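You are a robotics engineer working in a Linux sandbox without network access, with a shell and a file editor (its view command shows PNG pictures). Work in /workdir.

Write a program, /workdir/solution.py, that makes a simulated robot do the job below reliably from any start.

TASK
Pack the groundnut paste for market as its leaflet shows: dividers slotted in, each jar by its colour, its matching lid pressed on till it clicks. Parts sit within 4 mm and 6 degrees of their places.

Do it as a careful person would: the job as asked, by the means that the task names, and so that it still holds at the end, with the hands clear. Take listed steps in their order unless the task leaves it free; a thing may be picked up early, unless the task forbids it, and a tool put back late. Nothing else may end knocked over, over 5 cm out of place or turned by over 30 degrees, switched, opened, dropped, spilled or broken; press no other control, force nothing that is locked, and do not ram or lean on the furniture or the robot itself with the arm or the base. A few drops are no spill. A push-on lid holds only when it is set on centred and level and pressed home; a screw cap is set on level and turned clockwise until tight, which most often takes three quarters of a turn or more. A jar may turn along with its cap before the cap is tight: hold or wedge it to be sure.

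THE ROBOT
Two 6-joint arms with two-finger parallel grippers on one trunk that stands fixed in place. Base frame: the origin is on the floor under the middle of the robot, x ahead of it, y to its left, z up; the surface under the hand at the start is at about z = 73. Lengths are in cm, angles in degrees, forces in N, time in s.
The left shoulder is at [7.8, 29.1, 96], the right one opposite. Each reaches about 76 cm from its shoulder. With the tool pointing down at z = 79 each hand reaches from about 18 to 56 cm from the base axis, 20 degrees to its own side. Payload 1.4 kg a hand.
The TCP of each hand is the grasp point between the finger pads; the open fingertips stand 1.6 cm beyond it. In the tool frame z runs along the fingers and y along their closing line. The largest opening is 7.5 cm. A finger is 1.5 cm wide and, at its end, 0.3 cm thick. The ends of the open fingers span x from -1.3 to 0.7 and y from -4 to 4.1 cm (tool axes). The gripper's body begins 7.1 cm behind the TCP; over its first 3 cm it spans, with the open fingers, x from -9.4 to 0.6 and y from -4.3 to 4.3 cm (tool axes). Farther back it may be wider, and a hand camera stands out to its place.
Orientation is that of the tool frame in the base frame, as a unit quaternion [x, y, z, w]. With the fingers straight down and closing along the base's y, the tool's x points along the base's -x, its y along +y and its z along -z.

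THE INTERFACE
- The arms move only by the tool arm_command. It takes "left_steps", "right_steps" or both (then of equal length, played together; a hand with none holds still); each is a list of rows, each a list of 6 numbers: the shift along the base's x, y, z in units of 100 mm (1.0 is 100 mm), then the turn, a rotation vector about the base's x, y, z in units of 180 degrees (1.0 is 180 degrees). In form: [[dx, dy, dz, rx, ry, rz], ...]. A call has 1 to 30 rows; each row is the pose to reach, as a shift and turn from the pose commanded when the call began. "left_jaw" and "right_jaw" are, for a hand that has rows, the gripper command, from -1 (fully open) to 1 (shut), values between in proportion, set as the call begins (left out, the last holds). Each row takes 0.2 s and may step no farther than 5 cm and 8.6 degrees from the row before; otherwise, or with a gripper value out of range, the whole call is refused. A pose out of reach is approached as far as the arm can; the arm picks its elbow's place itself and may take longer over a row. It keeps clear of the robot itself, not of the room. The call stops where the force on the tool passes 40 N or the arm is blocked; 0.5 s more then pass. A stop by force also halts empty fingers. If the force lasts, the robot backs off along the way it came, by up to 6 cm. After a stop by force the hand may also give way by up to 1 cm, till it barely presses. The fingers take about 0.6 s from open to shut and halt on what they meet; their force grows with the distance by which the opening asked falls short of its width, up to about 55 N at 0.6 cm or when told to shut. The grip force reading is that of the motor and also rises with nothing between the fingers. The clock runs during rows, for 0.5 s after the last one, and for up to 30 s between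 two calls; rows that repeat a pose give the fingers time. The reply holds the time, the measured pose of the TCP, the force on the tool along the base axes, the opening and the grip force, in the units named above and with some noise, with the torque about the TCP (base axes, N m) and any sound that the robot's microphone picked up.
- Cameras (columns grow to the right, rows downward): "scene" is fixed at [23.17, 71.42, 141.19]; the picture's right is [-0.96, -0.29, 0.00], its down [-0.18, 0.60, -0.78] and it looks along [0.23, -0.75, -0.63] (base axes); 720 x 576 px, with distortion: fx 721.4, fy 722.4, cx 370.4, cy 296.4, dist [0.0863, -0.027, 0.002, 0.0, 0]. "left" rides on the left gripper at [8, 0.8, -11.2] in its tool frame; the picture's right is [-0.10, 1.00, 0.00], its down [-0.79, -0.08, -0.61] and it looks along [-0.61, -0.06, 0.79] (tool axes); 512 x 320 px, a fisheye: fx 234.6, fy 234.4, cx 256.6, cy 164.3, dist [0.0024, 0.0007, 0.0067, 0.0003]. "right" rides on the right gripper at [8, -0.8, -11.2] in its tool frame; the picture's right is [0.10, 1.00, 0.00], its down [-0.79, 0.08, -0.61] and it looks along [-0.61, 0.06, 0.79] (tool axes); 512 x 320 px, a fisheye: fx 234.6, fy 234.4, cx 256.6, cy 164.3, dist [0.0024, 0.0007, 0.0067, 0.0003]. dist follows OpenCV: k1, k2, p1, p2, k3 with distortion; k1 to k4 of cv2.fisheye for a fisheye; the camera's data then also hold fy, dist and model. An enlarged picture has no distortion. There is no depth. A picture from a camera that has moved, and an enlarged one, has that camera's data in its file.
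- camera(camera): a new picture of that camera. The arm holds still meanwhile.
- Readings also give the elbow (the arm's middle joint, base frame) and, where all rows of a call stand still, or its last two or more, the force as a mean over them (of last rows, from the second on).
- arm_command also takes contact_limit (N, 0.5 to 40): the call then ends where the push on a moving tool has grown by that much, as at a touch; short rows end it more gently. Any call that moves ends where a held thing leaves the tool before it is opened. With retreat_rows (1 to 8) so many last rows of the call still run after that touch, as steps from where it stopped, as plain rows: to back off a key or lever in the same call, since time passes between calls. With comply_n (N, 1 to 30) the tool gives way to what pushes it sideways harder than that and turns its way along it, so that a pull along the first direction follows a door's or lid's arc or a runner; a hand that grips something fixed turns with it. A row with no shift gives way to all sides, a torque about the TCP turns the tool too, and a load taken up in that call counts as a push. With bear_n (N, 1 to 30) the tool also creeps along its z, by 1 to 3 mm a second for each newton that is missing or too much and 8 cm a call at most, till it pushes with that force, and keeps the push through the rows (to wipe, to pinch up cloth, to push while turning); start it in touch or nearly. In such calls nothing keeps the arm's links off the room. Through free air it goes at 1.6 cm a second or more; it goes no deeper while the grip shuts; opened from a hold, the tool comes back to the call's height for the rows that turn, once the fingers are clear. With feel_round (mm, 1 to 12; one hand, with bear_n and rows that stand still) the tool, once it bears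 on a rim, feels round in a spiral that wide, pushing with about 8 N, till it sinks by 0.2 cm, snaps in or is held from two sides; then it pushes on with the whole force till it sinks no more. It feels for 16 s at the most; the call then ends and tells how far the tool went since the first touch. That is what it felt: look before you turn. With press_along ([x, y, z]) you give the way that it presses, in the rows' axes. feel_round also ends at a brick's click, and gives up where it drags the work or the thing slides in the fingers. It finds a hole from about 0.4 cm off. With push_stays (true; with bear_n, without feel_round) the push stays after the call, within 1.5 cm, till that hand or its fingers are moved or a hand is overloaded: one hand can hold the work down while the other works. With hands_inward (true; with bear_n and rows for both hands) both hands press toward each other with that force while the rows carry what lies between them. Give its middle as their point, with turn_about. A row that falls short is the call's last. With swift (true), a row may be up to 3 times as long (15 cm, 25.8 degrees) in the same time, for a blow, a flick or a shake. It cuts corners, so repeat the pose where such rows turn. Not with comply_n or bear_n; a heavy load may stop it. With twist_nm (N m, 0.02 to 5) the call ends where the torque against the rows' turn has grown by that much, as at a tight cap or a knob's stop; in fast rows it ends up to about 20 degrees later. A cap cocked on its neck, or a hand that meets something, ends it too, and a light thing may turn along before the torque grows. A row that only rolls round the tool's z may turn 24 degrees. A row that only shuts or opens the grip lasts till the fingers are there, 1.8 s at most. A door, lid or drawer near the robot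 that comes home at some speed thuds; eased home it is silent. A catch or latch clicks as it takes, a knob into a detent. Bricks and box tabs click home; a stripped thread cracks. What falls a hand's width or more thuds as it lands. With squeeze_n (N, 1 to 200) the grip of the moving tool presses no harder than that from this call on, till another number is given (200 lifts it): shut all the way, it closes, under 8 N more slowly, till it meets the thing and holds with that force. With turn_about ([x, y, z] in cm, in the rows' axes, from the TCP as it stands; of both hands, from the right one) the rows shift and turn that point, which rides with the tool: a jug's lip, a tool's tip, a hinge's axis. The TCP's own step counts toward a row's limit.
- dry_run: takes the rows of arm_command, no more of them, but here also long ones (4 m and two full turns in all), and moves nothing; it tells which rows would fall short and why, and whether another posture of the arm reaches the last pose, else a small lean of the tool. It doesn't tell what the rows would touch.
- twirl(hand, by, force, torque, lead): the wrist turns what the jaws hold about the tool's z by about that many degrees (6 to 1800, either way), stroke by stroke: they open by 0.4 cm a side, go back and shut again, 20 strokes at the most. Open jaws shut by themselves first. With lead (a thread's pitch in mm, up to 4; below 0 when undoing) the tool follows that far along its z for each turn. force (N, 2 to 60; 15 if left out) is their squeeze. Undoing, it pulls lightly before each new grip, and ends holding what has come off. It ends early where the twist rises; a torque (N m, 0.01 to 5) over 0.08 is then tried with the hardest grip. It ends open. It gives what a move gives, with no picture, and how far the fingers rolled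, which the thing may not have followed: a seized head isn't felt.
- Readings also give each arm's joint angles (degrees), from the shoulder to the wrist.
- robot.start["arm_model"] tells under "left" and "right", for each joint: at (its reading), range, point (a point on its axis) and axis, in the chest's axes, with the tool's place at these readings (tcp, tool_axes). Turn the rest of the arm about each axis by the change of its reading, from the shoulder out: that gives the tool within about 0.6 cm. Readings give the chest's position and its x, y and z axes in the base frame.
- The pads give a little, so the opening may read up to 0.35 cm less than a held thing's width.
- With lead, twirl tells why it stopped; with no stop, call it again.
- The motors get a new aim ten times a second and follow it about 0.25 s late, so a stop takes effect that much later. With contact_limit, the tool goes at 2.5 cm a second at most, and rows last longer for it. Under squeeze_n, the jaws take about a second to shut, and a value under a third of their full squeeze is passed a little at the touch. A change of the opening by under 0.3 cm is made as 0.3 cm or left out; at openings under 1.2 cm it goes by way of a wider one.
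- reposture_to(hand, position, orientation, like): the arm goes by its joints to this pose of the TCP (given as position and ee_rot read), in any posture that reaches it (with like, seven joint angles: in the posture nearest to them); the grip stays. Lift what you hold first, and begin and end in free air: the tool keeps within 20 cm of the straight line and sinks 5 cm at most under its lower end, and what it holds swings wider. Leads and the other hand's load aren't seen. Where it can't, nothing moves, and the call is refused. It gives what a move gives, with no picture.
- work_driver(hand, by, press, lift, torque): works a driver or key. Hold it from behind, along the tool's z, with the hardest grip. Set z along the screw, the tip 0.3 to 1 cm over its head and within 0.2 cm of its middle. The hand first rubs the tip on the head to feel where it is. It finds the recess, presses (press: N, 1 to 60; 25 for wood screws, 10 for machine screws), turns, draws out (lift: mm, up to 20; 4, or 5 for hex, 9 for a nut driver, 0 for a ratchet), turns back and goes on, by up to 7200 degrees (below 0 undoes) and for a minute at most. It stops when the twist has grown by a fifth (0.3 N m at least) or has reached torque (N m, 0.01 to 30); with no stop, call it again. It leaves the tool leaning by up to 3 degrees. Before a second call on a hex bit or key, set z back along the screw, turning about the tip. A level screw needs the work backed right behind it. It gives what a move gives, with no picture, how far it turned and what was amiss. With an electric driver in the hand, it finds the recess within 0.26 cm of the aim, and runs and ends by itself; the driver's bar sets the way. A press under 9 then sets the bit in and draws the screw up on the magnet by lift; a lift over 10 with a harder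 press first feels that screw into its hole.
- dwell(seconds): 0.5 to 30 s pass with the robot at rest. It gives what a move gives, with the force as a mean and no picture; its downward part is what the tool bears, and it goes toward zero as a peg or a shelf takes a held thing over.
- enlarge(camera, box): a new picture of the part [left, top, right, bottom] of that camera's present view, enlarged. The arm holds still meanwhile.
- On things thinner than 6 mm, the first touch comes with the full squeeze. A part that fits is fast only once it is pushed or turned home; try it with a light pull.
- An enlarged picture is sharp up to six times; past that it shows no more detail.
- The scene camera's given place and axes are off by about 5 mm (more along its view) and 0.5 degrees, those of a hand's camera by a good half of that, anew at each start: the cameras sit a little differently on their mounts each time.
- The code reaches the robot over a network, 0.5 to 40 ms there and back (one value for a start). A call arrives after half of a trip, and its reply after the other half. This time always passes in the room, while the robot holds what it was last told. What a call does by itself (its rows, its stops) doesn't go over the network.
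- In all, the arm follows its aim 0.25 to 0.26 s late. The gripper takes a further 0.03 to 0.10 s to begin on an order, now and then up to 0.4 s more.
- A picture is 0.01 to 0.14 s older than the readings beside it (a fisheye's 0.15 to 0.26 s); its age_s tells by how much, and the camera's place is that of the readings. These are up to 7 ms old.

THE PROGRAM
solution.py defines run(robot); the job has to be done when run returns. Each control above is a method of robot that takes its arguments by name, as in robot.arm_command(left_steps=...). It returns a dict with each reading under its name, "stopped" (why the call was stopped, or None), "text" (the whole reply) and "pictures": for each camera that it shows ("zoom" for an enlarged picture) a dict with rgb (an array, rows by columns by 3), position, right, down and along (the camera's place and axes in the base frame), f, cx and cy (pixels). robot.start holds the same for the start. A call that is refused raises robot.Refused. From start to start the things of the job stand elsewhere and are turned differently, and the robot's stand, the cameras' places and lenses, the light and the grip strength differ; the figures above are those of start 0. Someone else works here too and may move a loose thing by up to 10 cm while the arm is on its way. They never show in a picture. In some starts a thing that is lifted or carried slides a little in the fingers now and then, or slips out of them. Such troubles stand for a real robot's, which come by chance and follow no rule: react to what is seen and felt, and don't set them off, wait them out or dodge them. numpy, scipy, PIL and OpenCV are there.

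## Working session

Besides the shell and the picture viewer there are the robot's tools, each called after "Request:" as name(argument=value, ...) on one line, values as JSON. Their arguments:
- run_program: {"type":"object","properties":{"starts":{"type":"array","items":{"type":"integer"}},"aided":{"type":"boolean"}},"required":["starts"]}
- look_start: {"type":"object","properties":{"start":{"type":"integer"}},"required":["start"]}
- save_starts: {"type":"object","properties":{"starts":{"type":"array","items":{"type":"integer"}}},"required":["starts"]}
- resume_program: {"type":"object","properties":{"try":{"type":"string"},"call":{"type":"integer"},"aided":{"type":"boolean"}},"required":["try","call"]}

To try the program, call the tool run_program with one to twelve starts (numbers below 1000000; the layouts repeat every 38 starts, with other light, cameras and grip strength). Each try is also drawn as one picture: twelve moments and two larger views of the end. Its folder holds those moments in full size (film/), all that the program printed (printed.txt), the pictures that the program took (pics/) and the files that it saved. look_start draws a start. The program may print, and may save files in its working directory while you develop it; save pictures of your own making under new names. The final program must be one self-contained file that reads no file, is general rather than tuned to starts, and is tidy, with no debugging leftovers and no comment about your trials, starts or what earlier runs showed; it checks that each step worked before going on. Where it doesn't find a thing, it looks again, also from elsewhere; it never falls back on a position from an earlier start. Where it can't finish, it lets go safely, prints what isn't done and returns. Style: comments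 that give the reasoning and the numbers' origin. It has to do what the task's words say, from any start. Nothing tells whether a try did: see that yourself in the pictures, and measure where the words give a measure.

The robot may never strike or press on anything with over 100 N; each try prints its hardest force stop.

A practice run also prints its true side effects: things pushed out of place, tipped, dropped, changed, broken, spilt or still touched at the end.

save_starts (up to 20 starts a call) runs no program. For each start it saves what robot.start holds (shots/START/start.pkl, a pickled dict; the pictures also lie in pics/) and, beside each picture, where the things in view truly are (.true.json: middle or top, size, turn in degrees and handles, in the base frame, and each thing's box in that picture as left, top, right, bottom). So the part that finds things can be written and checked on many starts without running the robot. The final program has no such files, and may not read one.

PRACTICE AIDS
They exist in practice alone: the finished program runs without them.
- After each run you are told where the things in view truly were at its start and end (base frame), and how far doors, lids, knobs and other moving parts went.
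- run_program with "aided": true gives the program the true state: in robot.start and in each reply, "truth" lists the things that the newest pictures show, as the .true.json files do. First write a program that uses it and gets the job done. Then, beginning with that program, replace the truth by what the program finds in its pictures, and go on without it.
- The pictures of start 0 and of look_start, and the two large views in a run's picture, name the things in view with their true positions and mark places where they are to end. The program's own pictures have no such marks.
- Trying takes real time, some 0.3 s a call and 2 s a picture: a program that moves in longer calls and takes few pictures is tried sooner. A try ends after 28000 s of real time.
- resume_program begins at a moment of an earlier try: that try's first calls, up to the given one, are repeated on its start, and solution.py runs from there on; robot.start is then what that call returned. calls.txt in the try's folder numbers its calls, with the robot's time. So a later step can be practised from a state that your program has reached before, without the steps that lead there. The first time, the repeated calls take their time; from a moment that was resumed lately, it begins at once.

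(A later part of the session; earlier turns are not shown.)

```bash
cd /workdir/dev; cat src/85_fetch.py src/90_job.py
```

```text
# ---------------------------------------------------------------------------
# Bringing near what stands too far
# ---------------------------------------------------------------------------

# The costs of holds that lean by about 37, 48 and 53 degrees. Beyond the first, the camera looks too flat
# to find a slot; beyond the second, to judge a grasp well; at the third it all but touches the table.
HARD_SLOT, HARD_TAKE, FLAT_TAKE = 2.2, 6.0, 8.0
NO_HOLD = 20.0
# Nothing may end over 5 cm from where it stood.
MOST_SHIFT = 4.2
# Where the crate's walls are whole, between the slots.
WALLS = ([flat(x, s * (CRATE_Y - WIDTH["wall"] / 2), 0) for x in (-CELL_X, 0, CELL_X) for s in (-1, 1)]
         + [flat(s * (CRATE_X - WIDTH["wall"] / 2), y, 0, 90) for y in (-CELL_Y, CELL_Y) for s in (-1, 1)])


def effort(bench, thing, T, opening, keys=None):
    return min((hold.cost for hold in best_holds(bench, thing, T, opening, keys).values()), default=NO_HOLD)


def slot_effort(bench, T):
    """The cost of the hardest divider still to go in, were the crate at T."""
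    costs, held = [], {arm.held: arm.hold for arm in bench.arms}
    for kind, _, seats in STEPS[:2]:
        for divider, seat in zip(bench.loose(kind), bench.open_seats(kind, seats)):
            # The crate must not bar the way to the rack either, even if the map is 1 cm off.
            with bench.imagine(bench.crate, shifted(T, unit((divider.T - T)[:3, 3]))):
                keys = best_holds(bench, divider, divider.T, TAKE[kind])
            with bench.imagine(bench.crate, T):
                keys = [held[divider].key] if divider in held else best_holds(bench, divider, divider.T, TAKE[kind], keys)
                costs.append(effort(bench, divider, T @ seat, LEAVE[kind], keys))
    return max(costs)


def later_effort(bench, thing, T):
    """The cost of taking a jar or lid at T once the other jars are all in the crate."""
    with bench.only([other for other in bench.things if other.kind != "jar"] + [Thing("load", bench.crate.T)]):
        return effort(bench, thing, T, FULL_OPENING)


def footprint(thing):
    """Points that cover a thing's foot, 1 cm up."""
    x, y, _ = np.max([solid.corners for solid in thing.hull], axis=(0, 1))
    return apply(thing.T, [JAR_R * toward(a) + UP for a in range(0, 360, 30)] if thing.kind in ROUND
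                 else list(itertools.product(np.linspace(-x, x, 15), np.linspace(-y, y, 11), [1])))


def way_is_free(bench, thing, goal):
    """Whether a thing can slide there with all that stands in it. Jars and lids need 1 cm to spare, for the fingers."""
    family = bench.family(thing)
    foot = apply(inv(thing.T), np.vstack([footprint(member) for member in family]))
    swept = np.vstack([apply(between(thing.T, goal, t), foot) for t in np.linspace(0.3, 1, 8)])
    return all(distance(swept, [other]).min() > (1 if other.kind in ROUND else 0.3)
               for other in bench.things if other not in family)


def wall_hold(bench, goal):
    """The best hold of one of the crate's walls that also works at the goal: (wall, hold)."""
    ways, keys = [(np.inf, None, None)], [(arm, tilt, 0.0) for arm in bench.arms if not arm.held for tilt in TILTS]
    for place in WALLS:
        wall = Thing("wall", bench.crate.T @ place, carrier=bench.crate)
        takes = best_holds(bench, wall, wall.T, TAKE["wall"], keys)
        with bench.imagine(bench.crate, goal):
            leaves = best_holds(bench, wall, goal @ place, LEAVE["wall"], list(takes))
        cost, first, second = cheapest(takes, leaves)
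        if first and abs(wrap(first.heading - second.heading)) < 45:
            ways.append((cost, wall, first))
    return min(ways, key=lambda way: way[0])[1:]


def crate_goals(bench):
    """Where the crate can slide to, turned by up to 24 degrees from how it stood at first: (cost, goal)."""
    for length, angle, yaw in itertools.product((1.5, 3, MOST_SHIFT), range(90, 271, 20), range(-24, 25, 8)):
        goal = shifted(bench.home, length * toward(angle)) @ flat(0, 0, 0, yaw)
        shift, turning = gap(bench.crate.T, goal)
        if (shift > 1 or turning > 4) and way_is_free(bench, bench.crate, goal):
            yield length / 20 + abs(yaw) / 60, goal


def slide(bench, handle, hold, goal):
    """Slides the crate by a wall, or the rack by a divider."""
    arm, carrier = hold.arm, handle.carrier
    note("PLAN", "shift " + carrier.kind, (goal - carrier.T)[:2, 3], np.array([wrap(yaw_of(goal) - yaw_of(carrier.T))]), hold.arm.name, hold.tilt)
    motion = goal @ inv(upright(carrier.T))
    grip(bench, handle, hold)
    try:
        handle.carrier = carrier
        carrier.fixes += 1
        arm.ease(motion @ arm.aim, pace=0.3, fade=8, free=False)
    finally:
        bench.move(carrier, motion @ carrier.T)
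        let_go(arm, LEAVE[handle.kind])


def shift_crate(bench, goals):
    """Slides the crate to the first of these goals that a hand can bring it to. Tells whether there was one."""
    for goal in goals:
        wall, hold = wall_hold(bench, goal)
        if hold:
            with bench.only(bench.things + [wall]):
                slide(bench, wall, hold, goal)
            bench.put_crate(goal)
            bench.loosen_crate(1.0, 4.0)
            bench.sight_crate(overhead(bench, hold.arm, bench.crate), hold.arm)
            note("DONE", gap(upright(bench.crate.T), goal))
            return True
    return False


def shift_rack(bench):
    """Slides the rack once, if it stands too close to the robot, or to a crate that has to come nearer.

    Tells whether it did.
    """
    rack, = bench.all("rack")
    dividers = bench.family(rack)[1:]
    if rack.fixes or not dividers:
        return False
    if rack.T[0, 3] < SLAB_X + 15:
        # The map may be 1.5 cm off.
        with bench.imagine(rack, shifted(rack.T, -1.5 * toward(0))):
            needed = any(effort(bench, divider, divider.T, TAKE[divider.kind]) == NO_HOLD for divider in dividers)
        angles = 0, 20, -20
    else:
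        # An open hand needs 4 cm beside a divider.
        needed = (distance(footprint(bench.crate), dividers).min() < MOST_SHIFT + 4
                  and slot_effort(bench, upright(bench.crate.T)) > HARD_SLOT)
        angles = 180, 160, 200, 140, 220
    if not needed:
        return False
    goals = [shifted(upright(rack.T), MOST_SHIFT * toward(angle)) for angle in angles]
    ways = [(divider, hold) for divider in dividers for hold in best_holds(bench, divider, divider.T, TAKE[divider.kind]).values()]
    if not ways:
        return False
    divider, hold = min(ways, key=lambda way: way[1].cost)
    slide(bench, divider, hold, next((goal for goal in goals if way_is_free(bench, rack, goal)), goals[0]))
    bench.sight([hold.arm.look()], rack, 0.6)
    note("DONE", rack.T[:2, 3])
    return True


def fetch_far_crate(bench):
    """A hand can lean along a divider only, which adds little reach across it. Tells whether the crate was moved."""
    now = slot_effort(bench, upright(bench.crate.T))
    if now < HARD_SLOT:
        return False
    ranked = sorted(((cost + slot_effort(bench, goal), goal) for cost, goal in crate_goals(bench)), key=lambda entry: entry[0])
    note("hardest", now, [round(cost, 1) for cost, _ in ranked[:3]])
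    return shift_crate(bench, [goal for cost, goal in ranked if cost < now - 0.5])


def touch(bench, thing, shift):
    """The best way to lay shut fingertips on a jar or lid all along its way: (cost, arm, tool pose, fingertip).

    Rolled on its side the hand can lie much flatter, as its camera is then clear
    of the table; and a finger's flat end draws a thing along, where its corner slips.
    """
    points, radii = hand_points(0)
    others, best = [other for other in bench.things if other is not thing], (np.inf, None, None, None)
    # A jar is pressed on the side that trails, which keeps it from toppling. A lid is
    # low enough to be pressed short of its middle, but from 1 cm on it would tip.
    top, shorts = upright(thing.T)[:3, 3] + thing.height * UP, (0, 0.5, 1.0)
    if thing.kind == "jar":
        top, shorts = top - 1.2 * unit(shift), (0,)
    for arm, tilt, roll, swing, short in itertools.product(
            bench.arms, (34, 40, 46, 51, 56, 60, 64, 68, 72), (-87, 87), (0, -15, 15, -30, 30, -40, 40, -50, 50), shorts):
        outward = bearing(top - shoulder(arm.side))
        R = attitude(outward + swing, tilt) @ turn(2, roll)
        tip = fingertip(R)
        tool = pose(top - short * toward(outward) - R @ tip, R)
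        slack = min(arm.slack(tool), arm.slack(shifted(tool, shift)))
        cost = tilt / 20 + abs(swing) / 60 + short + max(0, 10 - slack) / 6
        if slack > 0 and cost < best[0]:
            way = [apply(tool, points) + t * shift for t in np.linspace(0, 1, 6)]
            free = min(room(placed, radii, others) for placed in way)
            # Lying so flat, the hand is lower than most of the neighbours' things.
            cost += 2 * max(0, 1.2 - free) + 3 * max(trespass(bench, placed, radii + 1, top[1]) for placed in way)
            if free > 0.4 and cost < best[0]:
                best = cost, arm, tool, tip
    return best


def plan_drag(bench, thing):
    """How to drag a jar or lid to where it can be taken: (shift, arm, tool pose, fingertip), or None."""
    ranked, best = [], (np.inf, None)
    for length, angle in itertools.product((4, 7, 10, 13), range(80, 281, 20)):
        goal = shifted(thing.T, length * toward(angle))
        if way_is_free(bench, thing, goal):
            cost = min(later_effort(bench, thing, goal), effort(bench, thing, goal, FULL_OPENING) + RELAY_COST)
            ranked.append((cost + length / 10, length * toward(angle)))
    for cost, shift in sorted(ranked, key=lambda entry: entry[0]):
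        if cost > min(FLAT_TAKE, best[0] - 2):
            break
        strain, *way = touch(bench, thing, shift)
        best = min(best, (cost + strain, (shift, *way)), key=lambda entry: entry[0])
    return best[1]


def drag(bench, thing, shift, arm, tool, tip):
    """Shut fingertips reach 5 cm farther than a grasp, and draw along what they press on."""
    note("PLAN", "drag", thing.T[:2, 3], shift[:2], arm.name, round(180 - tilt_of(tool)))
    call_up(bench, arm)
    travel(arm, raised(tool, 7), opening=FULL_OPENING)
    mapped = thing.T
    bench.sight([arm.look()], thing, 1.0)
    tool, start = shifted(tool, (thing.T - mapped)[:3, 3] * [1, 1, 0] - 0.3 * UP), thing.T
    arm.jaws(0, rows=7, squeeze_n=20)
    arm.ease(raised(tool, 1.5), fade=12)
    arm.ease(tool, pace=0.15, fade=4, free=False)
    # Without dither, which would let the fingers walk over it.
    arm.bear([(tool, force) for force in np.linspace(0, 5, 6)]
             + [(shifted(tool, t * shift), 5) for t in np.linspace(0, 1, round(norm(shift) / 0.4))], tip, swing=0)
    arm.ease(raised(arm.tool, 7), fade=4, free=False)
    arm.jaws(FULL_OPENING)
    thing.T = shifted(start, shift)
    bench.sight([arm.look()], thing, 1.0)
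    note("DONE", thing.T[:2, 3])


def put_aside(bench, arm):
    _, _, hold, spot = relay(bench, arm.held, {arm.hold.key: arm.hold})
    if not hold:
        raise Trouble(f"there is no room to put the {arm.held} down")
    set_down(bench, hold, spot)


def size_up(bench, jar):
    """From close above, makes sure how a jar has come to rest, and at which end its mouth is."""
    arm, T = nearest_arm(bench, jar), jar.T
    views, guesses = [overhead(bench, arm, jar, swing) for swing in (-35, 35)], []
    for kind, yaw in (("jar", 0), ("inverted", 0), ("fallen", 0), ("fallen", 180)):
        start = T @ flat(0, 0, 0, yaw)
        fit, _ = best_fit(views, [(start, SHAPES[kind](jar.colour))], bench.bodies(jar), T[:3, 3] + JAR_R * UP,
                          [spread([0, 2, 8 * size], [size, size, 0.4]) for size in (0.8, 1.6)], 0.7)
        note(f"size {kind} {yaw}", fit)
        guesses.append((fit.score * min(1, fit.count / 50), kind, fit.motion @ start))
    score, kind, T = max(guesses, key=lambda guess: guess[0])
    if score < 0.3:
        raise Lost(jar)
    jar.become(kind, T)


def turn_over(bench, arm):
    """Sets the held jar down turned by a right angle: from its head to its side, or from its side to its bottom.

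    The hand clears the table at leans from -45 to 53 degrees, so it may have to leave the jar
    leaning by up to 25 degrees. It then rocks into place, as it only topples from 42 on.
    """
    jar, turned = arm.held, arm.hold.tilt - np.sign(arm.hold.tilt) * 90
    after, key = Thing("jar" if jar.kind == "fallen" else "fallen", jar.T, jar.colour), (arm, np.clip(turned, -45, 53), 0.0)
    with bench.only([thing for thing in bench.things if thing is not jar]):
        ways = [(hold, spot) for spot in itertools.islice(free_spots(bench, jar), 14)
                for hold in best_holds(bench, after, spot, FULL_OPENING, [key]).values()]
    if not ways:
        return put_aside(bench, arm)
    arm.hold, spot = min(ways, key=lambda way: way[0].cost)
    grips = [arm.grip @ LYING] if jar.kind == "fallen" else [
        arm.grip @ ON_ITS_HEAD @ flat(0, 0, 0, yaw) @ inv(LYING) for yaw in (0, 90, 180, 270)]
    arm.grip = max(grips, key=lambda grip: attitude(0, turned)[2] @ grip[:3, 2])
    jar.become(after.kind, arm.tool @ arm.grip)
    lean = arm.hold.tilt - turned
    note("turn over", jar, np.r_[arm.hold.heading, arm.hold.tilt, lean], spot[:2, 3])
    set_down(bench, arm.hold, raised(spot, JAR_R * sin(abs(lean))) @ pose(R=rotation(lean * toward(arm.hold.heading - 90))))


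def set_right(bench, jar):
    """Does the next thing that an upset jar needs. One that can't be turned where it lies is first brought nearer."""
    size_up(bench, jar)
    if jar.kind == "jar":
        return
    takes = best_holds(bench, jar, jar.T, FULL_OPENING)
    if not takes:
        raise Lost(jar, f"the {jar} can't be taken where it lies")
    hold = easiest(takes)
    arm = hold.arm
    note("PLAN", "stand up " + jar.kind, jar.T[:3, 3], np.r_[yaw_of(jar.T), hold.heading, hold.along, hold.cost], hold.arm.name, hold.tilt)
    grip(bench, jar, hold)
    arm.ease(raised(arm.tool, 3), fade=8)
    (turn_over if jar.kind == "inverted" or arm.hold.rights(jar.T) else put_aside)(bench, arm)


def carry_aside(bench, thing, hold):
    note("PLAN", "fetch", thing.T[:2, 3], np.r_[hold.cost], hold.arm.name, hold.tilt)
    take(bench, thing, hold)
    put_aside(bench, hold.arm)


def way_to_fetch(bench, thing, later):
    """A move that makes a thing easier to take than the cost `later`, as a function and its arguments; or None."""
    takes = best_holds(bench, thing, thing.T, FULL_OPENING)
    now = easiest(takes).cost if takes else NO_HOLD
    # A dragged jar may topple, so any hold at all is better for it.
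    plan = (now > FLAT_TAKE if thing.kind == "lid" else not takes) and plan_drag(bench, thing)
    if plan:
        return drag, plan
    hold = now < later - 1 and relay(bench, thing, takes)[1]
    return (carry_aside, (hold,)) if hold else None


def ways_made(bench, thing):
    """Places for the crate that would let a hand by to a thing behind it, the farthest from that thing first."""
    def space(goal):
        return distance(thing.T[None, :3, 3] - 4 * toward(0) + UP, [Thing("crate", goal)])[0]

    for _, goal in sorted(crate_goals(bench), key=lambda entry: entry[0] - space(entry[1]))[:12]:
        with bench.imagine(bench.crate, goal):
            works = way_to_fetch(bench, thing, NO_HOLD) or later_effort(bench, thing, thing.T) < NO_HOLD
        if works:
            yield goal


def fetch_far_thing(bench):
    """Brings near a jar or lid that is too far, or that the full crate would bar. Tells whether it moved anything."""
    barred = []
    for thing in [thing for thing in bench.things if thing.kind in ROUND and not thing.carrier]:
        later = later_effort(bench, thing, thing.T)
        way = later > HARD_TAKE and way_to_fetch(bench, thing, later)
        if way:
            way[0](bench, thing, *way[1])
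            return True
        if later == NO_HOLD and distance(thing.T[None, :3, 3] + UP, [bench.crate])[0] < 14:
            barred.append(thing)
    return any(shift_crate(bench, ways_made(bench, thing)) for thing in barred)


# ---------------------------------------------------------------------------
# The job
# ---------------------------------------------------------------------------

# The task allows 4 mm, and the views from above are good to 1 mm, at worst to 2 mm.
# A jar that keeps coming to rest off its middle is allowed a little more each time.
WELL_CENTRED, PER_FIX = 0.21, 0.025


def choose(bench, things, seats):
    """Pairs things with seats so that all carries are easy, and gives the one to begin with: (thing, hold, seat)."""
    kind = things[0].kind
    leaves = [best_holds(bench, things[0], bench.crate.T @ seat, LEAVE[kind]) for seat in seats]
    takes = {thing: best_holds(bench, thing, thing.T, TAKE[kind]) for thing in things}
    # The near ones may be what is in the way of the far ones.
    things = [thing for thing in things if takes[thing]]
    if not things:
        raise Trouble(f"a {next(iter(takes))} is out of reach")
    if not all(leaves):
        raise Trouble(f"the place of a {things[0]} is out of reach")
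    costs = np.array([[cheapest(takes[thing], holds)[0] for holds in leaves] for thing in things])
    detours = np.add.outer([easiest(takes[thing]).cost for thing in things], [easiest(holds).cost for holds in leaves])
    detours += RELAY_COST + 0.8 if kind in ROUND else 100
    pairs = zip(*linear_sum_assignment(np.minimum(costs, detours)))
    # The far seats come first, as the hand would otherwise have to reach over full ones.
    i, j = max(pairs, key=lambda pair: (bench.crate.T @ seats[pair[1]])[0, 3] + easiest(leaves[pair[1]]).cost)
    thing = things[i]
    hold = route(bench, thing, takes[thing], leaves[j])[0]
    note("PLAN", thing, thing.T[:2, 3], seats[j][:2, 3], hold.arm.name, hold.tilt, hold.along, round(hold.heading), costs[i, j].round(1))
    return thing, hold, seats[j]


def deliver(bench, arm, seats):
    """Brings the held thing to one of these seats, or to the table if another hold would do much better."""
    thing, key = arm.held, arm.hold.key
    leaves = [best_holds(bench, thing, bench.crate.T @ seat, LEAVE[thing.kind]) for seat in seats]
    seat, holds = min(zip(seats, leaves), key=lambda pair: pair[1][key].cost if key in pair[1] else np.inf)
    _, hold, spot = route(bench, thing, {key: arm.hold}, holds)
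    if spot is not None:
        note("RELAY", spot[:2, 3])
        return set_down(bench, hold, spot)
    if thing.kind == "lid":
        return cap(Setting(bench, hold, seat, min(bench.all("jar"), key=lambda jar: gap(jar.seat, seat)[0])))
    return (stand_in if thing.kind in ROUND else slot_in)(Setting(bench, hold, seat))


def check_dividers(bench, kind):
    """Checks from above that the dividers of this kind are down at both ends."""
    inspect(bench, bench.all(kind))
    for thing in bench.all(kind):
        high = misfit(thing, bench.crate.T @ thing.seat)[:, 2].max()
        note("CHECK", thing, misfit(thing, bench.crate.T @ thing.seat).ravel())
        if high > 0.45:
            thing.seat = None
            raise Trouble(f"the {thing} stands {high:.1f} cm too high")
        thing.T = bench.crate.T @ thing.seat
    return True


def straighten(bench):
    """Checks the jars from above, and sets right those that are amiss. Tells whether all were right."""
    jars, amiss = [thing for thing in bench.packed() if thing.kind in ROUND], []
    inspect(bench, jars)
    for thing in jars:
        off = misfit(thing, bench.crate.T @ thing.seat)[0]
        if thing.kind == "jar" and (off[2] > 0.5 or norm(off[:2]) > 0.9):
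            thing.seat = None
            raise Trouble(f"a {thing} is not down in its cell")
        # Pressing a lid on shakes the other jars about, so they are centred once all have theirs.
        if thing.kind == "capped" and not bench.all("lid") and norm(off[:2]) > WELL_CENTRED + PER_FIX * thing.fixes:
            amiss.append(thing)
    for thing in amiss:
        thing.fixes += 1
        holds = best_holds(bench, thing, thing.T, TAKE[thing.kind])
        if not holds:
            raise Trouble(f"the {thing} is out of reach")
        hold = easiest(holds)
        note("PLAN", "fix", thing.T[:2, 3], thing.seat[:2, 3], hold.arm.name, hold.tilt, hold.along, round(hold.heading), hold.cost)
        grip(bench, thing, hold)
        centre(Setting(bench, hold.arm.hold, thing.seat))
    return not amiss


def advance(bench, kind, colour, seats):
    """Does the next thing that a step needs. Tells whether the step is done and checked."""
    arm, seats = next((arm for arm in bench.arms if arm.held), None), bench.open_seats(kind, seats)
    upset = [thing for thing in bench.things if thing.kind in UPSET]
    if arm and arm.held.kind == "capped":
        stand_in(Setting(bench, arm.hold, arm.held.seat))
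    elif arm and (arm.held.kind, arm.held.colour) == (kind, colour):
        if kind in ROUND or not fetch_far_crate(bench):
            deliver(bench, arm, seats)
    elif arm:
        put_aside(bench, arm)
    elif upset:
        set_right(bench, upset[0])
    elif not seats:
        return straighten(bench) if kind in ROUND else check_dividers(bench, kind)
    elif not (fetch_far_thing(bench) if kind in ROUND else shift_rack(bench) or fetch_far_crate(bench)):
        thing, hold, seat = choose(bench, bench.loose(kind, colour), seats)
        take(bench, thing, hold)
        deliver(bench, hold.arm, [seat])
    return False


def recover(bench, trouble):
    """Gets the hands clear again, and brings the map up to date."""
    if isinstance(trouble, Lost):
        trouble.thing.missing = True
        bench.blanks.append(trouble.thing.T)
    for arm in bench.arms:
        if arm.held and not holds(arm, arm.held.kind):
            arm.held.T, arm.held.missing, arm.held = arm.tool @ arm.grip, True, None
        if arm.held and isinstance(trouble, Jammed):
            arm.held.carrier = bench.crate
            let_go(arm, LEAVE[arm.held.kind])
        if lowest(arm, arm.tool) < CRUISE:
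            if not arm.held:
                arm.jaws(min(FULL_OPENING, arm.opening + 1.2))
            points, radii = hand_points(arm.opening)
            outward = np.clip(2 - berth(apply(arm.tool, points), radii), 0, 2)
            arm.ease(shifted(arm.tool, (outward, 0, CRUISE - lowest(arm, arm.tool))), pace=0.6, fade=4, free=False)
        if not arm.held:
            arm.jaws(FULL_OPENING)
    bench.loosen_crate(0.5, 2.0)
    for thing in bench.things:
        if thing.missing:
            find_again(bench, thing)
            thing.missing = False


def pack(bench, kind, colour, seats):
    """One step of the leaflet. Each trouble is reported, and the step goes on from what is then seen."""
    trouble = None
    for _ in range(12):
        try:
            if trouble:
                recover(bench, trouble)
            if any(advance(bench, kind, colour, seats) for _ in range(16)):
                return
            break
        except Trouble as new:
            print(f"Trouble: {new}.")
            note("trouble", new)
            trouble = new
    raise Trouble(f"the step of the {Thing(kind, None, colour)}s")


def free_hand(bench, arm):
    """What a hand still holds is stood on a free spot, or else on what lies right under it."""
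    with contextlib.suppress(Trouble):
        if arm.held.kind in ("jar", "lid"):
            put_aside(bench, arm)
        else:
            arm.glide([raised(arm.tool, TABLE - lowest(arm, arm.tool))], pace=0.4, contact_limit=8)
    if arm.held:
        let_go(arm, LEAVE[arm.held.kind])


def run(robot):
    bench, left = Bench(robot), list(STEPS)
    try:
        survey(bench)
        while left:
            pack(bench, *left[0])
            del left[0]
        print("The crate is packed.")
    except Trouble as trouble:
        print(f"Gave up on {trouble}. Not done:", ", ".join(f"{Thing(kind, None, colour)}s" for kind, colour, _ in left))
    for arm in sorted(bench.arms, key=lambda arm: not arm.held):
        with contextlib.suppress(Trouble):
            if arm.held:
                free_hand(bench, arm)
            park(arm)
```

```bash
cd /workdir/dev; cat src/70_survey.py src/35_search.py; cat dbg.py drop2.py off.py
```

```text
# ---------------------------------------------------------------------------
# Getting about, and surveying the bench
# ---------------------------------------------------------------------------

# A lidded jar in the crate stands 7.5 cm high, and a plain move may sag by 1 cm.
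CRUISE = TABLE + 9.2
# Things of the neighbouring benches stand up to 21 cm high.
ALOFT = TABLE + 28
# High places to look from, each for either arm: how far before the crate, how far
# from it toward the arm's own side, and the lean.
LOOKOUTS = ((24, 12, -8), (4, 16, 8), (13, 3, 0))
MORE_LOOKOUTS = ((14, 24, 0), (24, 0, -15), (0, 5, 15))
# The same from where a lost thing was last seen.
NEAR_LOOKOUTS = ((8, 0, 0), (0, 9, 12), (0, -9, 12))
COLOURS = ("red", "yellow")


def lowest(arm, tool):
    """The height of the lowest point of a hand and its load; over the robot's slab the hand counts as lower."""
    points, radii = hand_points(arm.opening)
    x, _, z = apply(tool, points).T - radii
    low = (z - (x < SLAB_X + 1) * (SLAB_Z + 1 - CRUISE)).min()
    if arm.held:
        low = min(low, apply(tool @ arm.grip, arm.held.hull[0].corners)[:, 2].min())
    return low


def travel(arm, goal, **options):
    """Up, over everything in a straight line, and down to the goal."""
    start, poses = arm.aim, []
    joints = inverse(arm.side, start), inverse(arm.side, goal)
    for t in np.linspace(0, 1, 13):
        # The wrist turns as its joints would, so it never passes their limits.
        R = forward(arm.side, joints[0] + t * (joints[1] - joints[0]))[:3, :3]
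        T = pose(between(start, goal, t)[:3, 3], R)
        # Between a high and a low place, most of the way is gone high.
        T[2, 3] = min(start[2, 3] + 4 * t * max(0, goal[2, 3] - start[2, 3]),
                      max(start[2, 3], goal[2, 3]), goal[2, 3] + 4 * (1 - t) * max(0, start[2, 3] - goal[2, 3]))
        poses.append(raised(T, max(0, CRUISE - lowest(arm, T))))
    arm.glide(poses + [goal], **options)


def within_reach(arm, goal):
    """A pose to look from, drawn back toward the shoulder as far as the arm needs."""
    while arm.slack(goal) < 6 and norm((goal[:3, 3] - shoulder(arm.side))[:2]) > 35:
        goal = shifted(goal, unit((shoulder(arm.side) - goal[:3, 3]) * [1, 1, 0]))
    return goal


def park(arm):
    """To the side and high, out of the other arm's way and mostly out of the scene camera's."""
    goal = pose((26, 38 * arm.side, ALOFT), DOWN)
    if gap(arm.aim, goal)[0] > 3:
        travel(arm, goal)


def call_up(bench, arm):
    """Only one arm works at a time."""
    for other in bench.arms:
        if other is not arm:
            park(other)


def lookouts(bench, arms, spots, thing=None):
    """Views of the bench from one high place after another, round the crate or another thing."""
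    for arm, (x, y, tilt) in itertools.product(arms, spots):
        call_up(bench, arm)
        middle = (thing or bench.crate).T[:3, 3] if bench.crate else (50, 0)
        travel(arm, within_reach(arm, pose((max(21, middle[0] - x), middle[1] + y * arm.side, ALOFT), attitude(0, tilt))))
        yield arm.look(wide=True)


def search_views(bench, first):
    """Ever more views for a search: from this arm, the other, further places, and the scene camera."""
    arms = sorted(bench.arms, key=lambda arm: arm is not first)
    yield from lookouts(bench, arms, LOOKOUTS)
    yield from lookouts(bench, arms, MORE_LOOKOUTS)
    park(arms[1])
    yield View(bench.robot.camera(camera="scene")["pictures"]["scene"])


def aligned(bench, views):
    """An arm's errors change with its posture, so each view is turned until the crate shows where it is mapped."""
    for view in views:
        fit = Fit([view], [(thing.T, thing.solids) for thing in bench.family(bench.crate)], [], view.T[:3, 3], spread(2.0, 0.4))
        yield Overview(view.carried(fit.motion, []) if fit.score > 0.45 and fit.count > 100 else view)


def spot_crate(bench, views):
    """Finds the crate by pictures whose camera may yet be some degrees off."""
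    crate, best = bench.crate or Thing("crate", flat(0, 0, TABLE)), (0.55, None)
    packed = [thing for thing in bench.packed() if not thing.missing]
    for overview in map(Overview, views):
        for T in [crate.T] * (crate is bench.crate) + [T for _, T in overview.propose([crate] + packed)[:2]]:
            inside = [(T @ inv(crate.T) @ thing.T, thing.solids) for thing in packed]
            fit = Fit([overview.view], [(T, CRATE)] + inside, [], T[:3, 3] + RIM * UP, spread([2.0, 2.0, 3.0], 1.5))
            note("spot crate", fit)
            if fit.count > 100 and fit.score > best[0]:
                best = fit.score, fit.motion @ T
        if best[0] > 0.66:
            break
    if best[1] is None:
        raise Trouble("the crate is not to be seen")
    if not bench.crate:
        bench.crate = crate
        bench.things.append(crate)
    bench.put_crate(upright(best[1]))
    bench.loosen_crate(2.5, 4.0)


def overhead(bench, arm, thing, swing=0, tilt=10):
    """A picture from so close above a thing that the crate would just fit in."""
    call_up(bench, arm)
    middle = upright(thing.T)[:3, 3]
    heading = bearing(middle - shoulder(arm.side)) + swing
    goal = within_reach(arm, pose(middle + 15 * UP - (4 + tilt / 3) * toward(heading), attitude(heading, tilt)))
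    travel(arm, goal)
    arm.ease(goal, fade=10)
    return arm.look()


def nearest_arm(bench, thing):
    """The arm to look at a thing with; a hand that holds something can't let the other one by."""
    return min(bench.arms, key=lambda arm: (not arm.held, norm(thing.T[:3, 3] - shoulder(arm.side))))


def crate_views(bench):
    """Three views into the crate, each placed by the crate as it shows there."""
    arm, views, seen = nearest_arm(bench, bench.crate), [], []
    for swing in (-50, 0, 50):
        views.append(overhead(bench, arm, bench.crate, swing, 0))
        bench.sight_crate(views[-1], arm)
        seen.append(bench.crate.T)
    return [view.carried(T @ inv(bench.crate.T), []) for view, T in zip(views, seen)]


def inspect(bench, things):
    """Measures how these things stand in the crate."""
    views = crate_views(bench)
    for thing in things:
        if thing.kind in LENGTH:
            # Its slots let it do no more than stand too high, at one end or both.
            axes = np.kron(np.eye(2), thing.T[:3, :3])
            fit, _ = best_fit(views, [(thing.T, thing.solids)], bench.bodies(thing), thing.T[:3, 3],
                              [axes @ spread([0, 10 * lift, 0], [0.06, 0.06, lift]) for lift in (0.05, 0.3, 0.8)], 0.55)
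            note(str(thing), fit)
            if fit.score < 0.3:
                raise Lost(thing)
            thing.T = fit.motion @ thing.T
        elif thing.kind == "jar":
            bench.sight(views, thing, 0.2, lean=0.3, lift=0.05)
        elif thing.kind == "capped":
            # Only the lid's rim is sharp enough for this, and its height is known.
            place = bench.crate.T @ thing.seat
            fit = Fit(views, [(place, thing.solids[-1:])], bench.bodies(thing) + [(place, thing.solids[:-1])],
                      place[:3, 3], spread(0, [0.25, 0.25, 0.02]))
            note("lid of " + str(thing), fit)
            if fit.score < 0.2:
                raise Lost(thing)
            thing.T = fit.motion @ place
    note("inspect", bench)


def calibrate(bench, arm):
    """Looks at the crate from three sides, which tells the arm's joint offsets and its camera's mount."""
    for _ in range(3):
        views = [overhead(bench, arm, bench.crate, swing, tilt) for swing, tilt in ((0, 10), (-50, 25), (50, 5))]
        arm.find_mount(views)
        try:
            for view in views:
                bench.sight_crate(view, arm)
            note("calibrated", arm, bench)
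            return
        except Lost:
            spot_crate(bench, search_views(bench, arm))
    raise Lost(bench.crate)


def rack_load(rack):
    """The three dividers as they stand in a full rack."""
    return [Thing(kind, rack.T @ flat(0, y, RACK_FLOOR), carrier=rack)
            for kind, y in (("long", RACK_PITCH), ("short", 0), ("short", -RACK_PITCH))]


def sightings(bench, overview, family):
    """Where a view shows the first of these things, with the others in it: (evidence, pose)."""
    thing, found = family[0], []
    for likeness, T in overview.propose(family):
        foot = T[:3, 3] + 1.5 * UP
        sight_line = foot + np.outer(np.arange(12), unit(overview.view.T[:3, 3] - foot))
        if thing.kind == "leaflet":
            return [(likeness, T)]
        # What seems to stand in or behind another thing is its label, or a drawing on the leaflet.
        if distance(sight_line, bench.things).min() > 0.5:
            fit = Fit([overview.view], [(T @ inv(thing.T) @ member.T, member.solids) for member in family],
                      bench.bodies(), foot, spread([1, 1, 0 if thing.kind in ROUND else 3], 0.6))
            note("find " + str(thing), fit)
            T = flat(*(fit.motion @ T)[:2, 3], T[2, 3], yaw_of(fit.motion @ T))
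            # Chance likenesses score up to about 0.45, and true ones about 0.7.
            if fit.score > 0.42 and fit.count > 15 and all(gap(T, other)[0] > 4 for _, other in found):
                found.append((likeness * min(1, (fit.score - 0.4) / 0.25), T))
    return found


def locate(bench, models, count, known, more):
    """The `count` best attested places of things like these families, as (kind, pose).

    It takes all known views, and as many more as it needs.
    """
    def weight(place):
        # Chance likenesses rarely show twice; each place begins with an empty entry.
        lone, blanks = len(place) == 2 and bool(models[0][0].colour), sum(gap(T, place[0][2])[0] < 4 for T in bench.blanks)
        return sum(evidence ** 2 for evidence, _, _ in place) * 0.45 ** (lone + blanks)

    def near(T, places):
        return [place for place in places if norm((place[0][2] - T)[:2, 3]) < (4.5 if models[0][0].colour else 10)]

    places, chosen = [[] for _ in models], []
    for number, overview in enumerate(itertools.chain(known, more), 1):
        for family, own in zip(models, places):
            for evidence, T in sightings(bench, overview, family):
                if not near(T, own):
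                    own.append([(0, None, T)])
                place = near(T, own)[0]
                place.append((evidence, family[0].kind, T))
                place.sort(key=lambda sighting: -sighting[0])
        chosen = []
        for place in sorted(sum(places, []), key=weight, reverse=True):
            if not near(place[0][2], chosen):
                chosen.append(place)
        note("places", models[0][0], [(round(weight(p), 2), p[0][1][0] + str(len(p) - 1), p[0][2][:2, 3]) for p in chosen])
        if number >= len(known) and len(chosen) >= count and weight(chosen[count - 1]) > 0.5:
            break
    if len(chosen) < count:
        raise Trouble(f"a {models[0][0]} is not to be seen")
    return [place[0][1:] for place in chosen[:count]]


def survey(bench):
    """Makes the map: first the crate, by which the arms are calibrated, then all the rest."""
    right = bench.arms[1]
    at_start = [View(bench.robot.start["pictures"][name]) for name in ("left", "right", "scene")]
    spot_crate(bench, itertools.chain(at_start, search_views(bench, right)))
    known = []
    for arm in bench.arms[::-1]:
        calibrate(bench, arm)
        known += lookouts(bench, [arm], LOOKOUTS)
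    known = list(aligned(bench, known))

    def more(views=aligned(bench, lookouts(bench, bench.arms, MORE_LOOKOUTS))):
        for overview in views:
            known.append(overview)
            yield overview

    for kind, colour in [("leaflet", None), ("rack", None)] + list(itertools.product(("jar", "lid"), COLOURS)):
        model = Thing(kind, flat(0, 0, TABLE), colour)
        family = [model] + (rack_load(model) if kind == "rack" else [])
        # The leaflet's foot is too far for the hands' low cameras to place it well.
        views = ([Overview(at_start[-1])], itertools.chain(known, more())) if kind == "leaflet" else (list(known), more())
        for _, T in locate(bench, [family], 3 if kind in ROUND else 1, *views):
            thing = Thing(kind, T, colour)
            bench.things += [thing] + (rack_load(thing) if kind == "rack" else [])
    bench.home = upright(bench.crate.T)
    bench.zone = np.array([thing.T[:2, 3] for thing in bench.things if thing.kind != "leaflet"])
    note("map", bench)


def find_again(bench, thing):
    """A thing has been moved or dropped. Those like it can't be told from it, so all are sought."""
    arm = nearest_arm(bench, thing)
    if thing is bench.crate:
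        spot_crate(bench, search_views(bench, arm))
        bench.sight_crate(overhead(bench, arm, thing), arm)
        return
    if norm(thing.T[:2, 3] - bench.crate.T[:2, 3]) < CRATE_X and thing.carrier in (None, bench.crate):
        with contextlib.suppress(Lost):
            bench.sight(crate_views(bench), thing, 0.6, lean=3, lift=1.5)
            thing.carrier = bench.crate
            return
        thing.carrier = thing.seat = None
    thing = thing.carrier or thing
    if thing.kind in LENGTH:
        raise Trouble(f"the {thing} has fallen out of its slots")
    sought, models = bench.loose(thing.kind, thing.colour), [bench.family(thing)]
    if thing.kind in ("jar", *UPSET):
        # A dropped jar may stand on either end, or lie on the table or on the crate's rim.
        sought = [jar for kind in ("jar", *UPSET) for jar in bench.loose(kind, thing.colour)]
        models = [[Thing(kind, flat(0, 0, TABLE + z), thing.colour)]
                  for kind, z in (("jar", 0), ("inverted", 0), ("fallen", 0), ("fallen", RIM))]
    with bench.only([other for other in bench.things if other not in sought and other.carrier not in sought]):
        views = aligned(bench, itertools.chain(lookouts(bench, [arm], NEAR_LOOKOUTS, thing), search_views(bench, arm)))
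        places = locate(bench, models, len(sought), list(itertools.islice(views, len(NEAR_LOOKOUTS))), views)
    for other, (kind, T) in zip(sought, places):
        bench.move(other, T)
        other.become(kind, T)


# ---------------------------------------------------------------------------
# Searching the whole bench for likely places, which a fit then has to confirm
# ---------------------------------------------------------------------------

GRID = 0.4
# All of the table that an arm can reach, and a little more.
GROUND = np.dstack(np.meshgrid(np.arange(10, 90, GRID), np.arange(-52, 52, GRID), [TABLE], indexing="ij"))


def strip(first, last, y):
    return [(x, y) for x in np.arange(first, last + 0.01, GRID)]


def rings(*radii):
    return [radius * toward(a)[:2] for radius in radii for a in range(0, 360, 15)]


def signs(thing, *load):
    """What a thing looks like from above: (look, height, spots, the share of them that must look so)."""
    kind, colour = thing.kind, thing.colour
< truncated lines 320-346 >
...f kind == "leaflet":
        edge = [(0, y) for y in np.arange(-LEAFLET_Y, LEAFLET_Y, GRID)]
        beyond = [(0.6, s * (LEAFLET_Y + y)) for s in (-1, 1) for y in (0.8, 1.2, 1.6)]
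        return [("paper", 0.3, np.add(edge, (0.6, 0)), 1.0), ("not paper", 0, np.add(edge, (-0.6, 0)), 1.0),
                ("not paper", 0.3, beyond, 1.0)]
    # A rack shows by the top edges of the dividers in it.
    top, edges, beside = RACK_FLOOR + BOARD_H, [], []
    for divider in load:
        half, y = LENGTH[divider.kind] / 2 - 0.3, (inv(thing.T) @ divider.T)[1, 3]
        edges.append(("near pale", top, strip(-half, half, y), 1.0))
        beside += strip(-half, half, y + 1.4) + strip(-half, half, y - 1.4)
        edges.append(("not pale", top, [(s * (half + x), y) for s in (-1, 1) for x in (1.5, 3.0)], 0.7))
    return edges + [("not pale", top, beside, 0.45)]


class Overview:
    """Lays a view onto level planes and slides the signs of a thing over them."""

    def __init__(self, view):
        self.view = view
        # Colours are judged against the table's, which takes out the light and the camera's cast.
        tone, pixels = features(view.rgb), view.project(GROUND[30:140:3, 40:220:3])
        ground = sample(tone, pixels[view.inside(pixels)])
        ground = ground[ground[:, 1] > 0.1]
        light, red, yellow = np.moveaxis(tone - (np.median(ground, 0) if len(ground) else 0), -1, 0)

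        def over(value, low, high):
            return np.clip((value - low) / (high - low), 0, 1).astype(np.float32)

        # The limits lie halfway between the colours measured on the table and on each stuff.
        grey = over(-red, 0.07, 0.17) * over(-yellow, 0.03, 0.15)
        # In the robot's shadow a board is still a thin line that is lighter than what lies beside it.
        lighter = np.maximum(light, cv2.morphologyEx(light, cv2.MORPH_TOPHAT, np.ones((9, 9))) * 1.2)
        self.looks = {"red": over(red, 0.2, 0.4) * over(-yellow, -0.4, -0.2), "yellow": over(yellow, 0.35, 0.6),
                      "grey": grey, "paper": grey * over(light, 0.3, 0.6),
                      "pale": over(lighter, 0.3, 0.55) * over(yellow, -0.15, -0.05) * over(-yellow, -0.7, -0.5)}

    def layer(self, look, height):
        pixels = self.view.project(GROUND + height * UP)
        words = look.split()
        layer = sample(self.looks[words[-1]], pixels) * self.view.inside(pixels)
        if "near" in words:
            layer = cv2.dilate(layer, np.ones((3, 3)))
        return 1 - layer if "not" in words else layer

    def propose(self, family):
        """The likeliest poses of the first of these things, best first, as (likeness, pose)."""
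        kind = family[0].kind
        groups = [(self.layer(look, height), np.array(spots), share) for look, height, spots, share in signs(*family)]
        yaws = {"leaflet": range(-8, 9), "fallen": range(0, 180, 10)}.get(kind, (0,) if kind in ROUND else range(-180, 180, 4))
        best, best_yaw = np.zeros(GROUND.shape[:2], np.float32), np.zeros(GROUND.shape[:2])
        for yaw in yaws:
            likeness = 1.0
            for layer, spots, share in groups:
                cells = np.rint(spots @ turn(2, yaw)[:2, :2].T / GRID).astype(int)
                reach = abs(cells).max()
                kernel = np.zeros((2 * reach + 1,) * 2, np.float32)
                np.add.at(kernel, tuple((cells + reach).T), 1 / len(cells))
                likeness = likeness * np.minimum(cv2.filter2D(layer, -1, kernel, borderType=cv2.BORDER_CONSTANT) / share, 1)
            best_yaw[likeness > best] = yaw
            best = np.maximum(best, likeness)
        found = []
        while len(found) < 6 and best.max() > 0.25:
            spot = GROUND.reshape(-1, 3)[best.argmax()]
            away = norm(GROUND - spot, axis=-1)
            # The middle of a flat peak.
            peak = GROUND[(away < 1.5) & (best > 0.95 * best.max())].mean(0)
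            found.append((best.max(), flat(*peak[:2], family[0].T[2, 3], best_yaw.flat[best.argmax()])))
            best[away < 3.5] = 0
        return found

# ---- development only
np.set_printoptions(precision=2,suppress=True,linewidth=200)
import pickle,sys,time,traceback,re
_N=[0];_LOG=[];_B=[];_OUT=open('log.txt','w');_T0=time.time()
def _overlay(view,bodies,others):
    im=np.clip(view.rgb[:,:,::-1],0,255).astype('uint8').copy()
    o=Outline(view,bodies,others)
    if len(o.points):
        px,n,l,_=o.linearise(np.eye(4),np.zeros(3))
        for p,nn,ll,c in zip(px,n,l,o.coloured):
            t=np.array([-nn[1],nn[0]])*min(ll*.15,2)
            cv2.line(im,tuple(((p-t)*16).astype(int)),tuple(((p+t)*16).astype(int)),(0,255,0) if c else (255,255,0),1,16,4)
    return im
def log(*a): print(*a,file=_OUT,flush=True)
_print=print
def print(*a,**k):
    _print(*a,**k)
    if 'file' not in k: _print('PRINT',*a,file=_OUT,flush=True)
def note(*a):
    if len(a)>1 and isinstance(a[1],Fit):
        f=a[1]
        if a[0].startswith('find'): return
        _N[0]+=1
        log(f'    [{_N[0]}] {a[0]} score {f.score:.2f} n {f.count} z {norm(f.z):.1f}',f.spread@f.z)
        im=_overlay(f.views[-1],[(f.motion@T,s) for T,s in f.bodies],f.others)
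        cv2.putText(im,f'{_N[0]} {a[0]} {f.score:.2f}',(3,14),0,.5,(0,255,0),1)
        cv2.imwrite(f'f{_N[0]:04d}.jpg',im,[1,80])
    elif a[0]=='calibrated': log('calibrated',a[1].name,a[1].offsets,a[2].state[12:],'mount',(inv(a[1].given_mount)@a[1].mount)[:3,3])
    elif a[0]=='map':
        log('map',' '.join(f'{t}({t.T[0,3]:.0f},{t.T[1,3]:.0f})' for t in a[1].things));snap(a[1])
    elif a[0]=='inspect':
        b=a[1];L=_truth();C=[flat(*t['centre'][:2],t['foot_top_z'][0],t['yaw']) for t in L if 'crate' in t['name']];o=''
        for t in b.packed():
            if t.kind in ROUND:
                o+=f" {t.kind[0]}{(misfit(t,b.crate.T@t.seat)[0]*10).round().astype(int)}"
                if C: o+=str(min((apply(inv(C[0]@t.seat),q['centre'])[:2]*10 for q in L if 'paste jar' in q['name']),key=norm).round().astype(int))
        log('INSPECT',re.sub(r'\[ ','[',re.sub(' +',' ',o)))
    elif a[0]=='places': _B[1:]=[a]
    elif a[0]=='trouble':
        tb=traceback.extract_tb(a[1].__traceback__);log('TROUBLE',a[1],[(x.name,x.lineno) for x in tb][-4:],'call',_B[0].robot.n)
    elif a[0]=='   misfit': log(' ',*a,_true_misfit(sys._getframe(1).f_locals['self']),_B[0].robot.n)
    elif a[0]=='PLAN': log(*a,'call',_B[0].robot.n);snap(_B[0])
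    else: log(' ',*a)
_locate=locate
def locate(*a):
    try: return _locate(*a)
    finally: log('  places',_B[-1][1],' '.join(f'{w:.1f}{n}({p[0]:.0f},{p[1]:.0f})' for w,n,p in _B[-1][2][:5]))
_play=Arm.play
def _p(self,path,opening=None,**o):
    try:_play(self,path,opening,**o)
    finally:
        r=self.reply;t=r['text']
        _LOG.append((self.side,self.rest.copy(),self.joints.copy(),r[self.name+'_wrist_force'],r[self.name+'_ft_torque'],r['clock'],len(path),bool(self.held)))
        snd=[l for l in t.split('\n') if 'heard' in l.lower()]
        if snd or r['stopped']: log('  SOUND/STOP',snd,r['stopped'],r['clock'],'call',self.robot.n)
Arm.play=_p
class Proxy:
    def __init__(s,r): s.r=r;s.n=0;s.start=r.start;s.Refused=r.Refused;s.truth=None
    def __getattr__(s,k):
        f=getattr(s.r,k)
        def g(**a):
            s.n+=1;r=f(**a);s.truth=r.get('truth') or s.truth;return r
        return g
_init=Bench.__init__
def _i(self,robot): _init(self,robot);_B[:1]=[self]
Bench.__init__=_i
def snap(b,prefix='s',**extra):
    T=b.things;ix=lambda t:None if t is None else T.index(t)
    seats=[s for st in STEPS for s in st[2]]
    d=dict(n=b.robot.n,state=b.state,cov=b.cov,zone=b.zone,home=b.home,fixes=[t.fixes for t in T],things=[(t.kind,t.T,t.colour,ix(t.carrier),next((i for i,s in enumerate(seats) if s is t.seat),None)) for t in T],
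      arms=[(a.rest,a.unsure,a.mount,a.given_mount,ix(a.held),a.grip,a.hold and (a.hold.kind,a.hold.tilt,a.hold.along,a.hold.heading)) for a in b.arms])
    pickle.dump(dict(d,**extra),open(f'{prefix}{b.robot.n}.pkl','wb'))
def unsnap(robot,path):
    d=pickle.load(open(path,'rb'));st=robot.start;seats=[s for x in STEPS for s in x[2]]
    pic=dict(position=(0,0,0),right=(1,0,0),down=(0,1,0),along=(0,0,1),f=1,cx=0,cy=0,rgb=np.zeros((4,4,3)))
    robot.start=dict(st,pictures=dict(left=pic,right=pic));b=Bench(robot);b.state[:]=d['state'];b.cov=d['cov'];b.zone=d['zone'];robot.n=d["n"]
    b.things=[Thing(k,T,c) for k,T,c,_,_ in d['things']];b.crate=b.all('crate')[0]
    b.home=d['home'][0] if isinstance(d['home'],list) else d['home']
    for t,n in zip(b.things,d.get('fixes',[])): t.fixes=n
    for t,(_,_,_,c,s) in zip(b.things,d['things']): t.carrier=None if c is None else b.things[c];t.seat=None if s is None else seats[s]
    for a,(a.rest,a.unsure,a.mount,a.given_mount,h,a.grip,ho) in zip(b.arms,d['arms']):
        a.held=None if h is None else b.things[h];a.hold=ho and Hold(ho[0],(a,ho[1],ho[2]),ho[3])
    return b
def _truth():
    L=_B[0].robot.truth
    return (L['things'] if isinstance(L,dict) else L) or []
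_look=Arm.look
def _l(self,wide=False):
    v=_look(self,wide);b=_B[0]
    if len(b.things)>10 and not wide:
        f=sys._getframe(1);snap(b,'L',arm=self.name,joints=v.joints,opening=self.opening,truth=_truth(),who=(f.f_code.co_name,f.f_back.f_code.co_name,f.f_back.f_back.f_code.co_name),pushed=f.f_locals.get('pushed'),N=_N[0])
    return v
Arm.look=_l
def _true_misfit(s):
    L=_truth();k=s.thing.kind
    C=[flat(*t['centre'][:2],t['foot_top_z'][0],t['yaw']) for t in L if 'crate' in t['name']]
    def near(kind,p): return min((t for t in L if kind in t['name'] and 'rack' not in t['name']),key=lambda t:norm(t['centre']-p),default=None)
    h=(3.1 if k=='capped' else s.thing.height/2);t=near('jar' if k=='capped' else k,apply(s.thing.T,h*UP))
    if not C or not t: return ''
    P=C[0]@s.seat
    if s.jar: P[:3,3]=near('jar',apply(s.jar.T,3.1*UP))['centre']+UP*(LID_SEAT-3.1)
    return f"TRUE {apply(inv(P),t['centre'])-h*UP} tilt {t['tilt']} dz {np.diff(t['foot_top_z'])[0]-2*h:.1f} EST {apply(inv(s.place)@s.thing.T,h*UP)-h*UP}"
def judge(robot):
    if not robot.truth: return
    b=_B[0];a=b.arms[1]
    try: list(lookouts(b,[a],[(10,0,0)]))
    except Exception as e: log('judge',e)
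    L=robot.truth;L=L['things'] if isinstance(L,dict) else L
    C=[flat(*t['centre'][:2],TABLE,t['yaw']) for t in L if 'crate' in t['name']]
    if not C: return log('JUDGE no crate')
    o='';n=0
    for t in L:
        k=[k for k in('long','short','lid','jar') if k in t['name']]
        if not k or 'rack' in t['name']: continue
        k=k[0];p=apply(inv(C[0]),t['centre'])-UP*{'jar':JAR_H,'lid':LID_H}.get(k,BOARD_H)/2
        e=min((p-s[:3,3] for st in STEPS if st[0]==k for s in st[2]),key=norm)
        if norm(e)<3: n+=1;o+=f' {k[0]}{norm(e[:2])*10:.0f}/{e[2]*10:.0f}'+('!' if norm(e)>.37 else '')
    log('JUDGE',n,o);park(a)
def guarded(f):
    def run(robot):
        robot=Proxy(robot)
        try: f(robot)
        except Exception as e:
            tb=traceback.extract_tb(e.__traceback__);print('FAILED',repr(e),[(x.name,x.lineno) for x in tb][-5:])
        judge(robot)
        pickle.dump(_LOG,open('log.pkl','wb'));log('END calls',robot.n,'clock',_LOG[-1][5] if _LOG else 0,'real',round(time.time()-_T0),'cpu',round(time.process_time()))
    return run
run=guarded(run)

# ---- drop harness (development only)
del STEPS[4:]
_rng=np.random.default_rng(int(time.time()*1000)%100000);_DROPS=[0];_travel=travel;_armed=[False]
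_take=take
def take(bench,thing,hold):
    _take(bench,thing,hold);_armed[0]=thing.kind=='jar' and _DROPS[0]<7 and _rng.random()<0.6
def travel(arm,goal,**o):
    if not(_armed[0] and arm.held): return _travel(arm,goal,**o)
    _armed[0]=False;_DROPS[0]+=1
    P=[];g=arm.glide;arm.glide=lambda poses,**k:P.extend(poses);_travel(arm,goal);del arm.glide
    path=arm.rows(P,2.5);k=min(int(_rng.integers(3,8)),len(path)-2);mode=_rng.choice([0,0,1,1])
    if mode:
        T=forward(arm.side,path[k]+arm.offsets);a=_rng.uniform(25,75);ax=toward(_rng.uniform(0,360))
        for s in (1,.8,.6,.4,.2,0):
            G=raised(twist(np.r_[ax*a*s,0,0,0],T[:3,3]),2*s)
            if arm.slack(G)>3 and lowest(arm,G)>CRUISE-1: break
        arm.play(path[:k]);arm.glide([G]);rest=[arm.rest]*6
    else: arm.play(path[:k]);rest=path[k:]+path[-1:]*3;s=a=0
    log('TROUBLE DROP',_DROPS[0],arm.held,arm.tool[:3,3].round(),'lean',round(a*s))
    try: arm.play(rest,opening=6.3)
    except Stopped: pass
    arm.jaws(7.5,rows=8)
    raise Stopped('dropped')
_find=find_again
def find_again(b,t):
    try:_find(b,t)
    finally:
        C=inv(b.crate.T)
        log('TROUBLE found',[f'{x.kind[0]}{x.T[:3,3].round()}' for x in b.things if x.colour==t.colour and x.kind!='lid' and x.seat is None],'true',[(q['centre'][0],q['centre'][1],q['centre'][2],q['tilt']) for q in _truth() if 'paste jar' in q['name'] and (q['tilt']>5 or min(abs(q['centre'][2]-z) for z in(76.1,76.9))>.15)])
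from lib import *
import pickle,json
def note(*a):
    if len(a)>1 and isinstance(a[1],Fit): FITS.append(a)
import lib;lib.note=note;FITS=[]
SEATS=[s for x in STEPS for s in x[2]]
_P={}
def pic(run,at):
    if run not in _P: _P[run]=[(f,json.load(open(f))) for f in glob.glob(f'{run}/pics/*_zoom.json')]
    f,p=min(_P[run],key=lambda e:norm(e[1]['position']-at));return dict(p,rgb=cv2.imread(f[:-4]+'png')[:,:,::-1])
def load(path):
    d=pickle.load(open(path,'rb'));b=Bench.__new__(Bench);b.state=d['state'];b.cov=d['cov'];b.zone=d['zone'];b.arms=[];b.failures=[];b.blanks=[];b.home=d['home'][0] if isinstance(d['home'],list) else d['home']
    b.things=[Thing(k,T,c) for k,T,c,_,_ in d['things']];b.crate=b.all('crate')[0]
    for t,(_,_,_,c,s) in zip(b.things,d['things']): t.carrier=None if c is None else b.things[c];t.seat=None if s is None else SEATS[s]
    for i,(name,x) in enumerate(zip(('left','right'),d['arms'])):
        a=Arm.__new__(Arm);a.name=name;a.side=1-2*i;a.offsets=b.state[6*i:6*i+6];(a.rest,a.unsure,a.mount,a.given_mount,h,a.grip,ho)=x
        a.joints=a.rest;a.opening=7.5;a.views=[];a.held=None if h is None else b.things[h];a.hold=ho and Hold(ho[0],(a,ho[1],ho[2]),ho[3]);b.arms.append(a)
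    if 'arm' not in d: return b
    a=b.arms[d['arm']=='right'];a.joints=d['joints'];a.opening=d['opening']
    v=View(pic(os.path.dirname(path),(forward(a.side,a.joints)@a.given_mount)[:3,3]));v.joints=d['joints'];a.place(v)
    return b,a,v,d
def looks(pat,who=None):
    for f in sorted(glob.glob(f'/workdir/runs/{pat}/L*.pkl'),key=lambda f:(os.path.dirname(f),int(f.split('/L')[-1][:-4]))):
        d=pickle.load(open(f,'rb'))
        if who is None or who(d): yield f
def held_kind(d):
    h=d['arms'][d['arm']=='right'][4];return None if h is None else d['things'][h][0]
def true_of(d,kind,p):
    return min((t for t in d['truth'] if kind in t['name'] and 'rack' not in t['name']),key=lambda t:norm(t['centre']-p),default=None)
def true_crate(d):
    t=true_of(d,'crate',np.zeros(3));return t and flat(*t['centre'][:2],t['foot_top_z'][0],t['yaw'])
```

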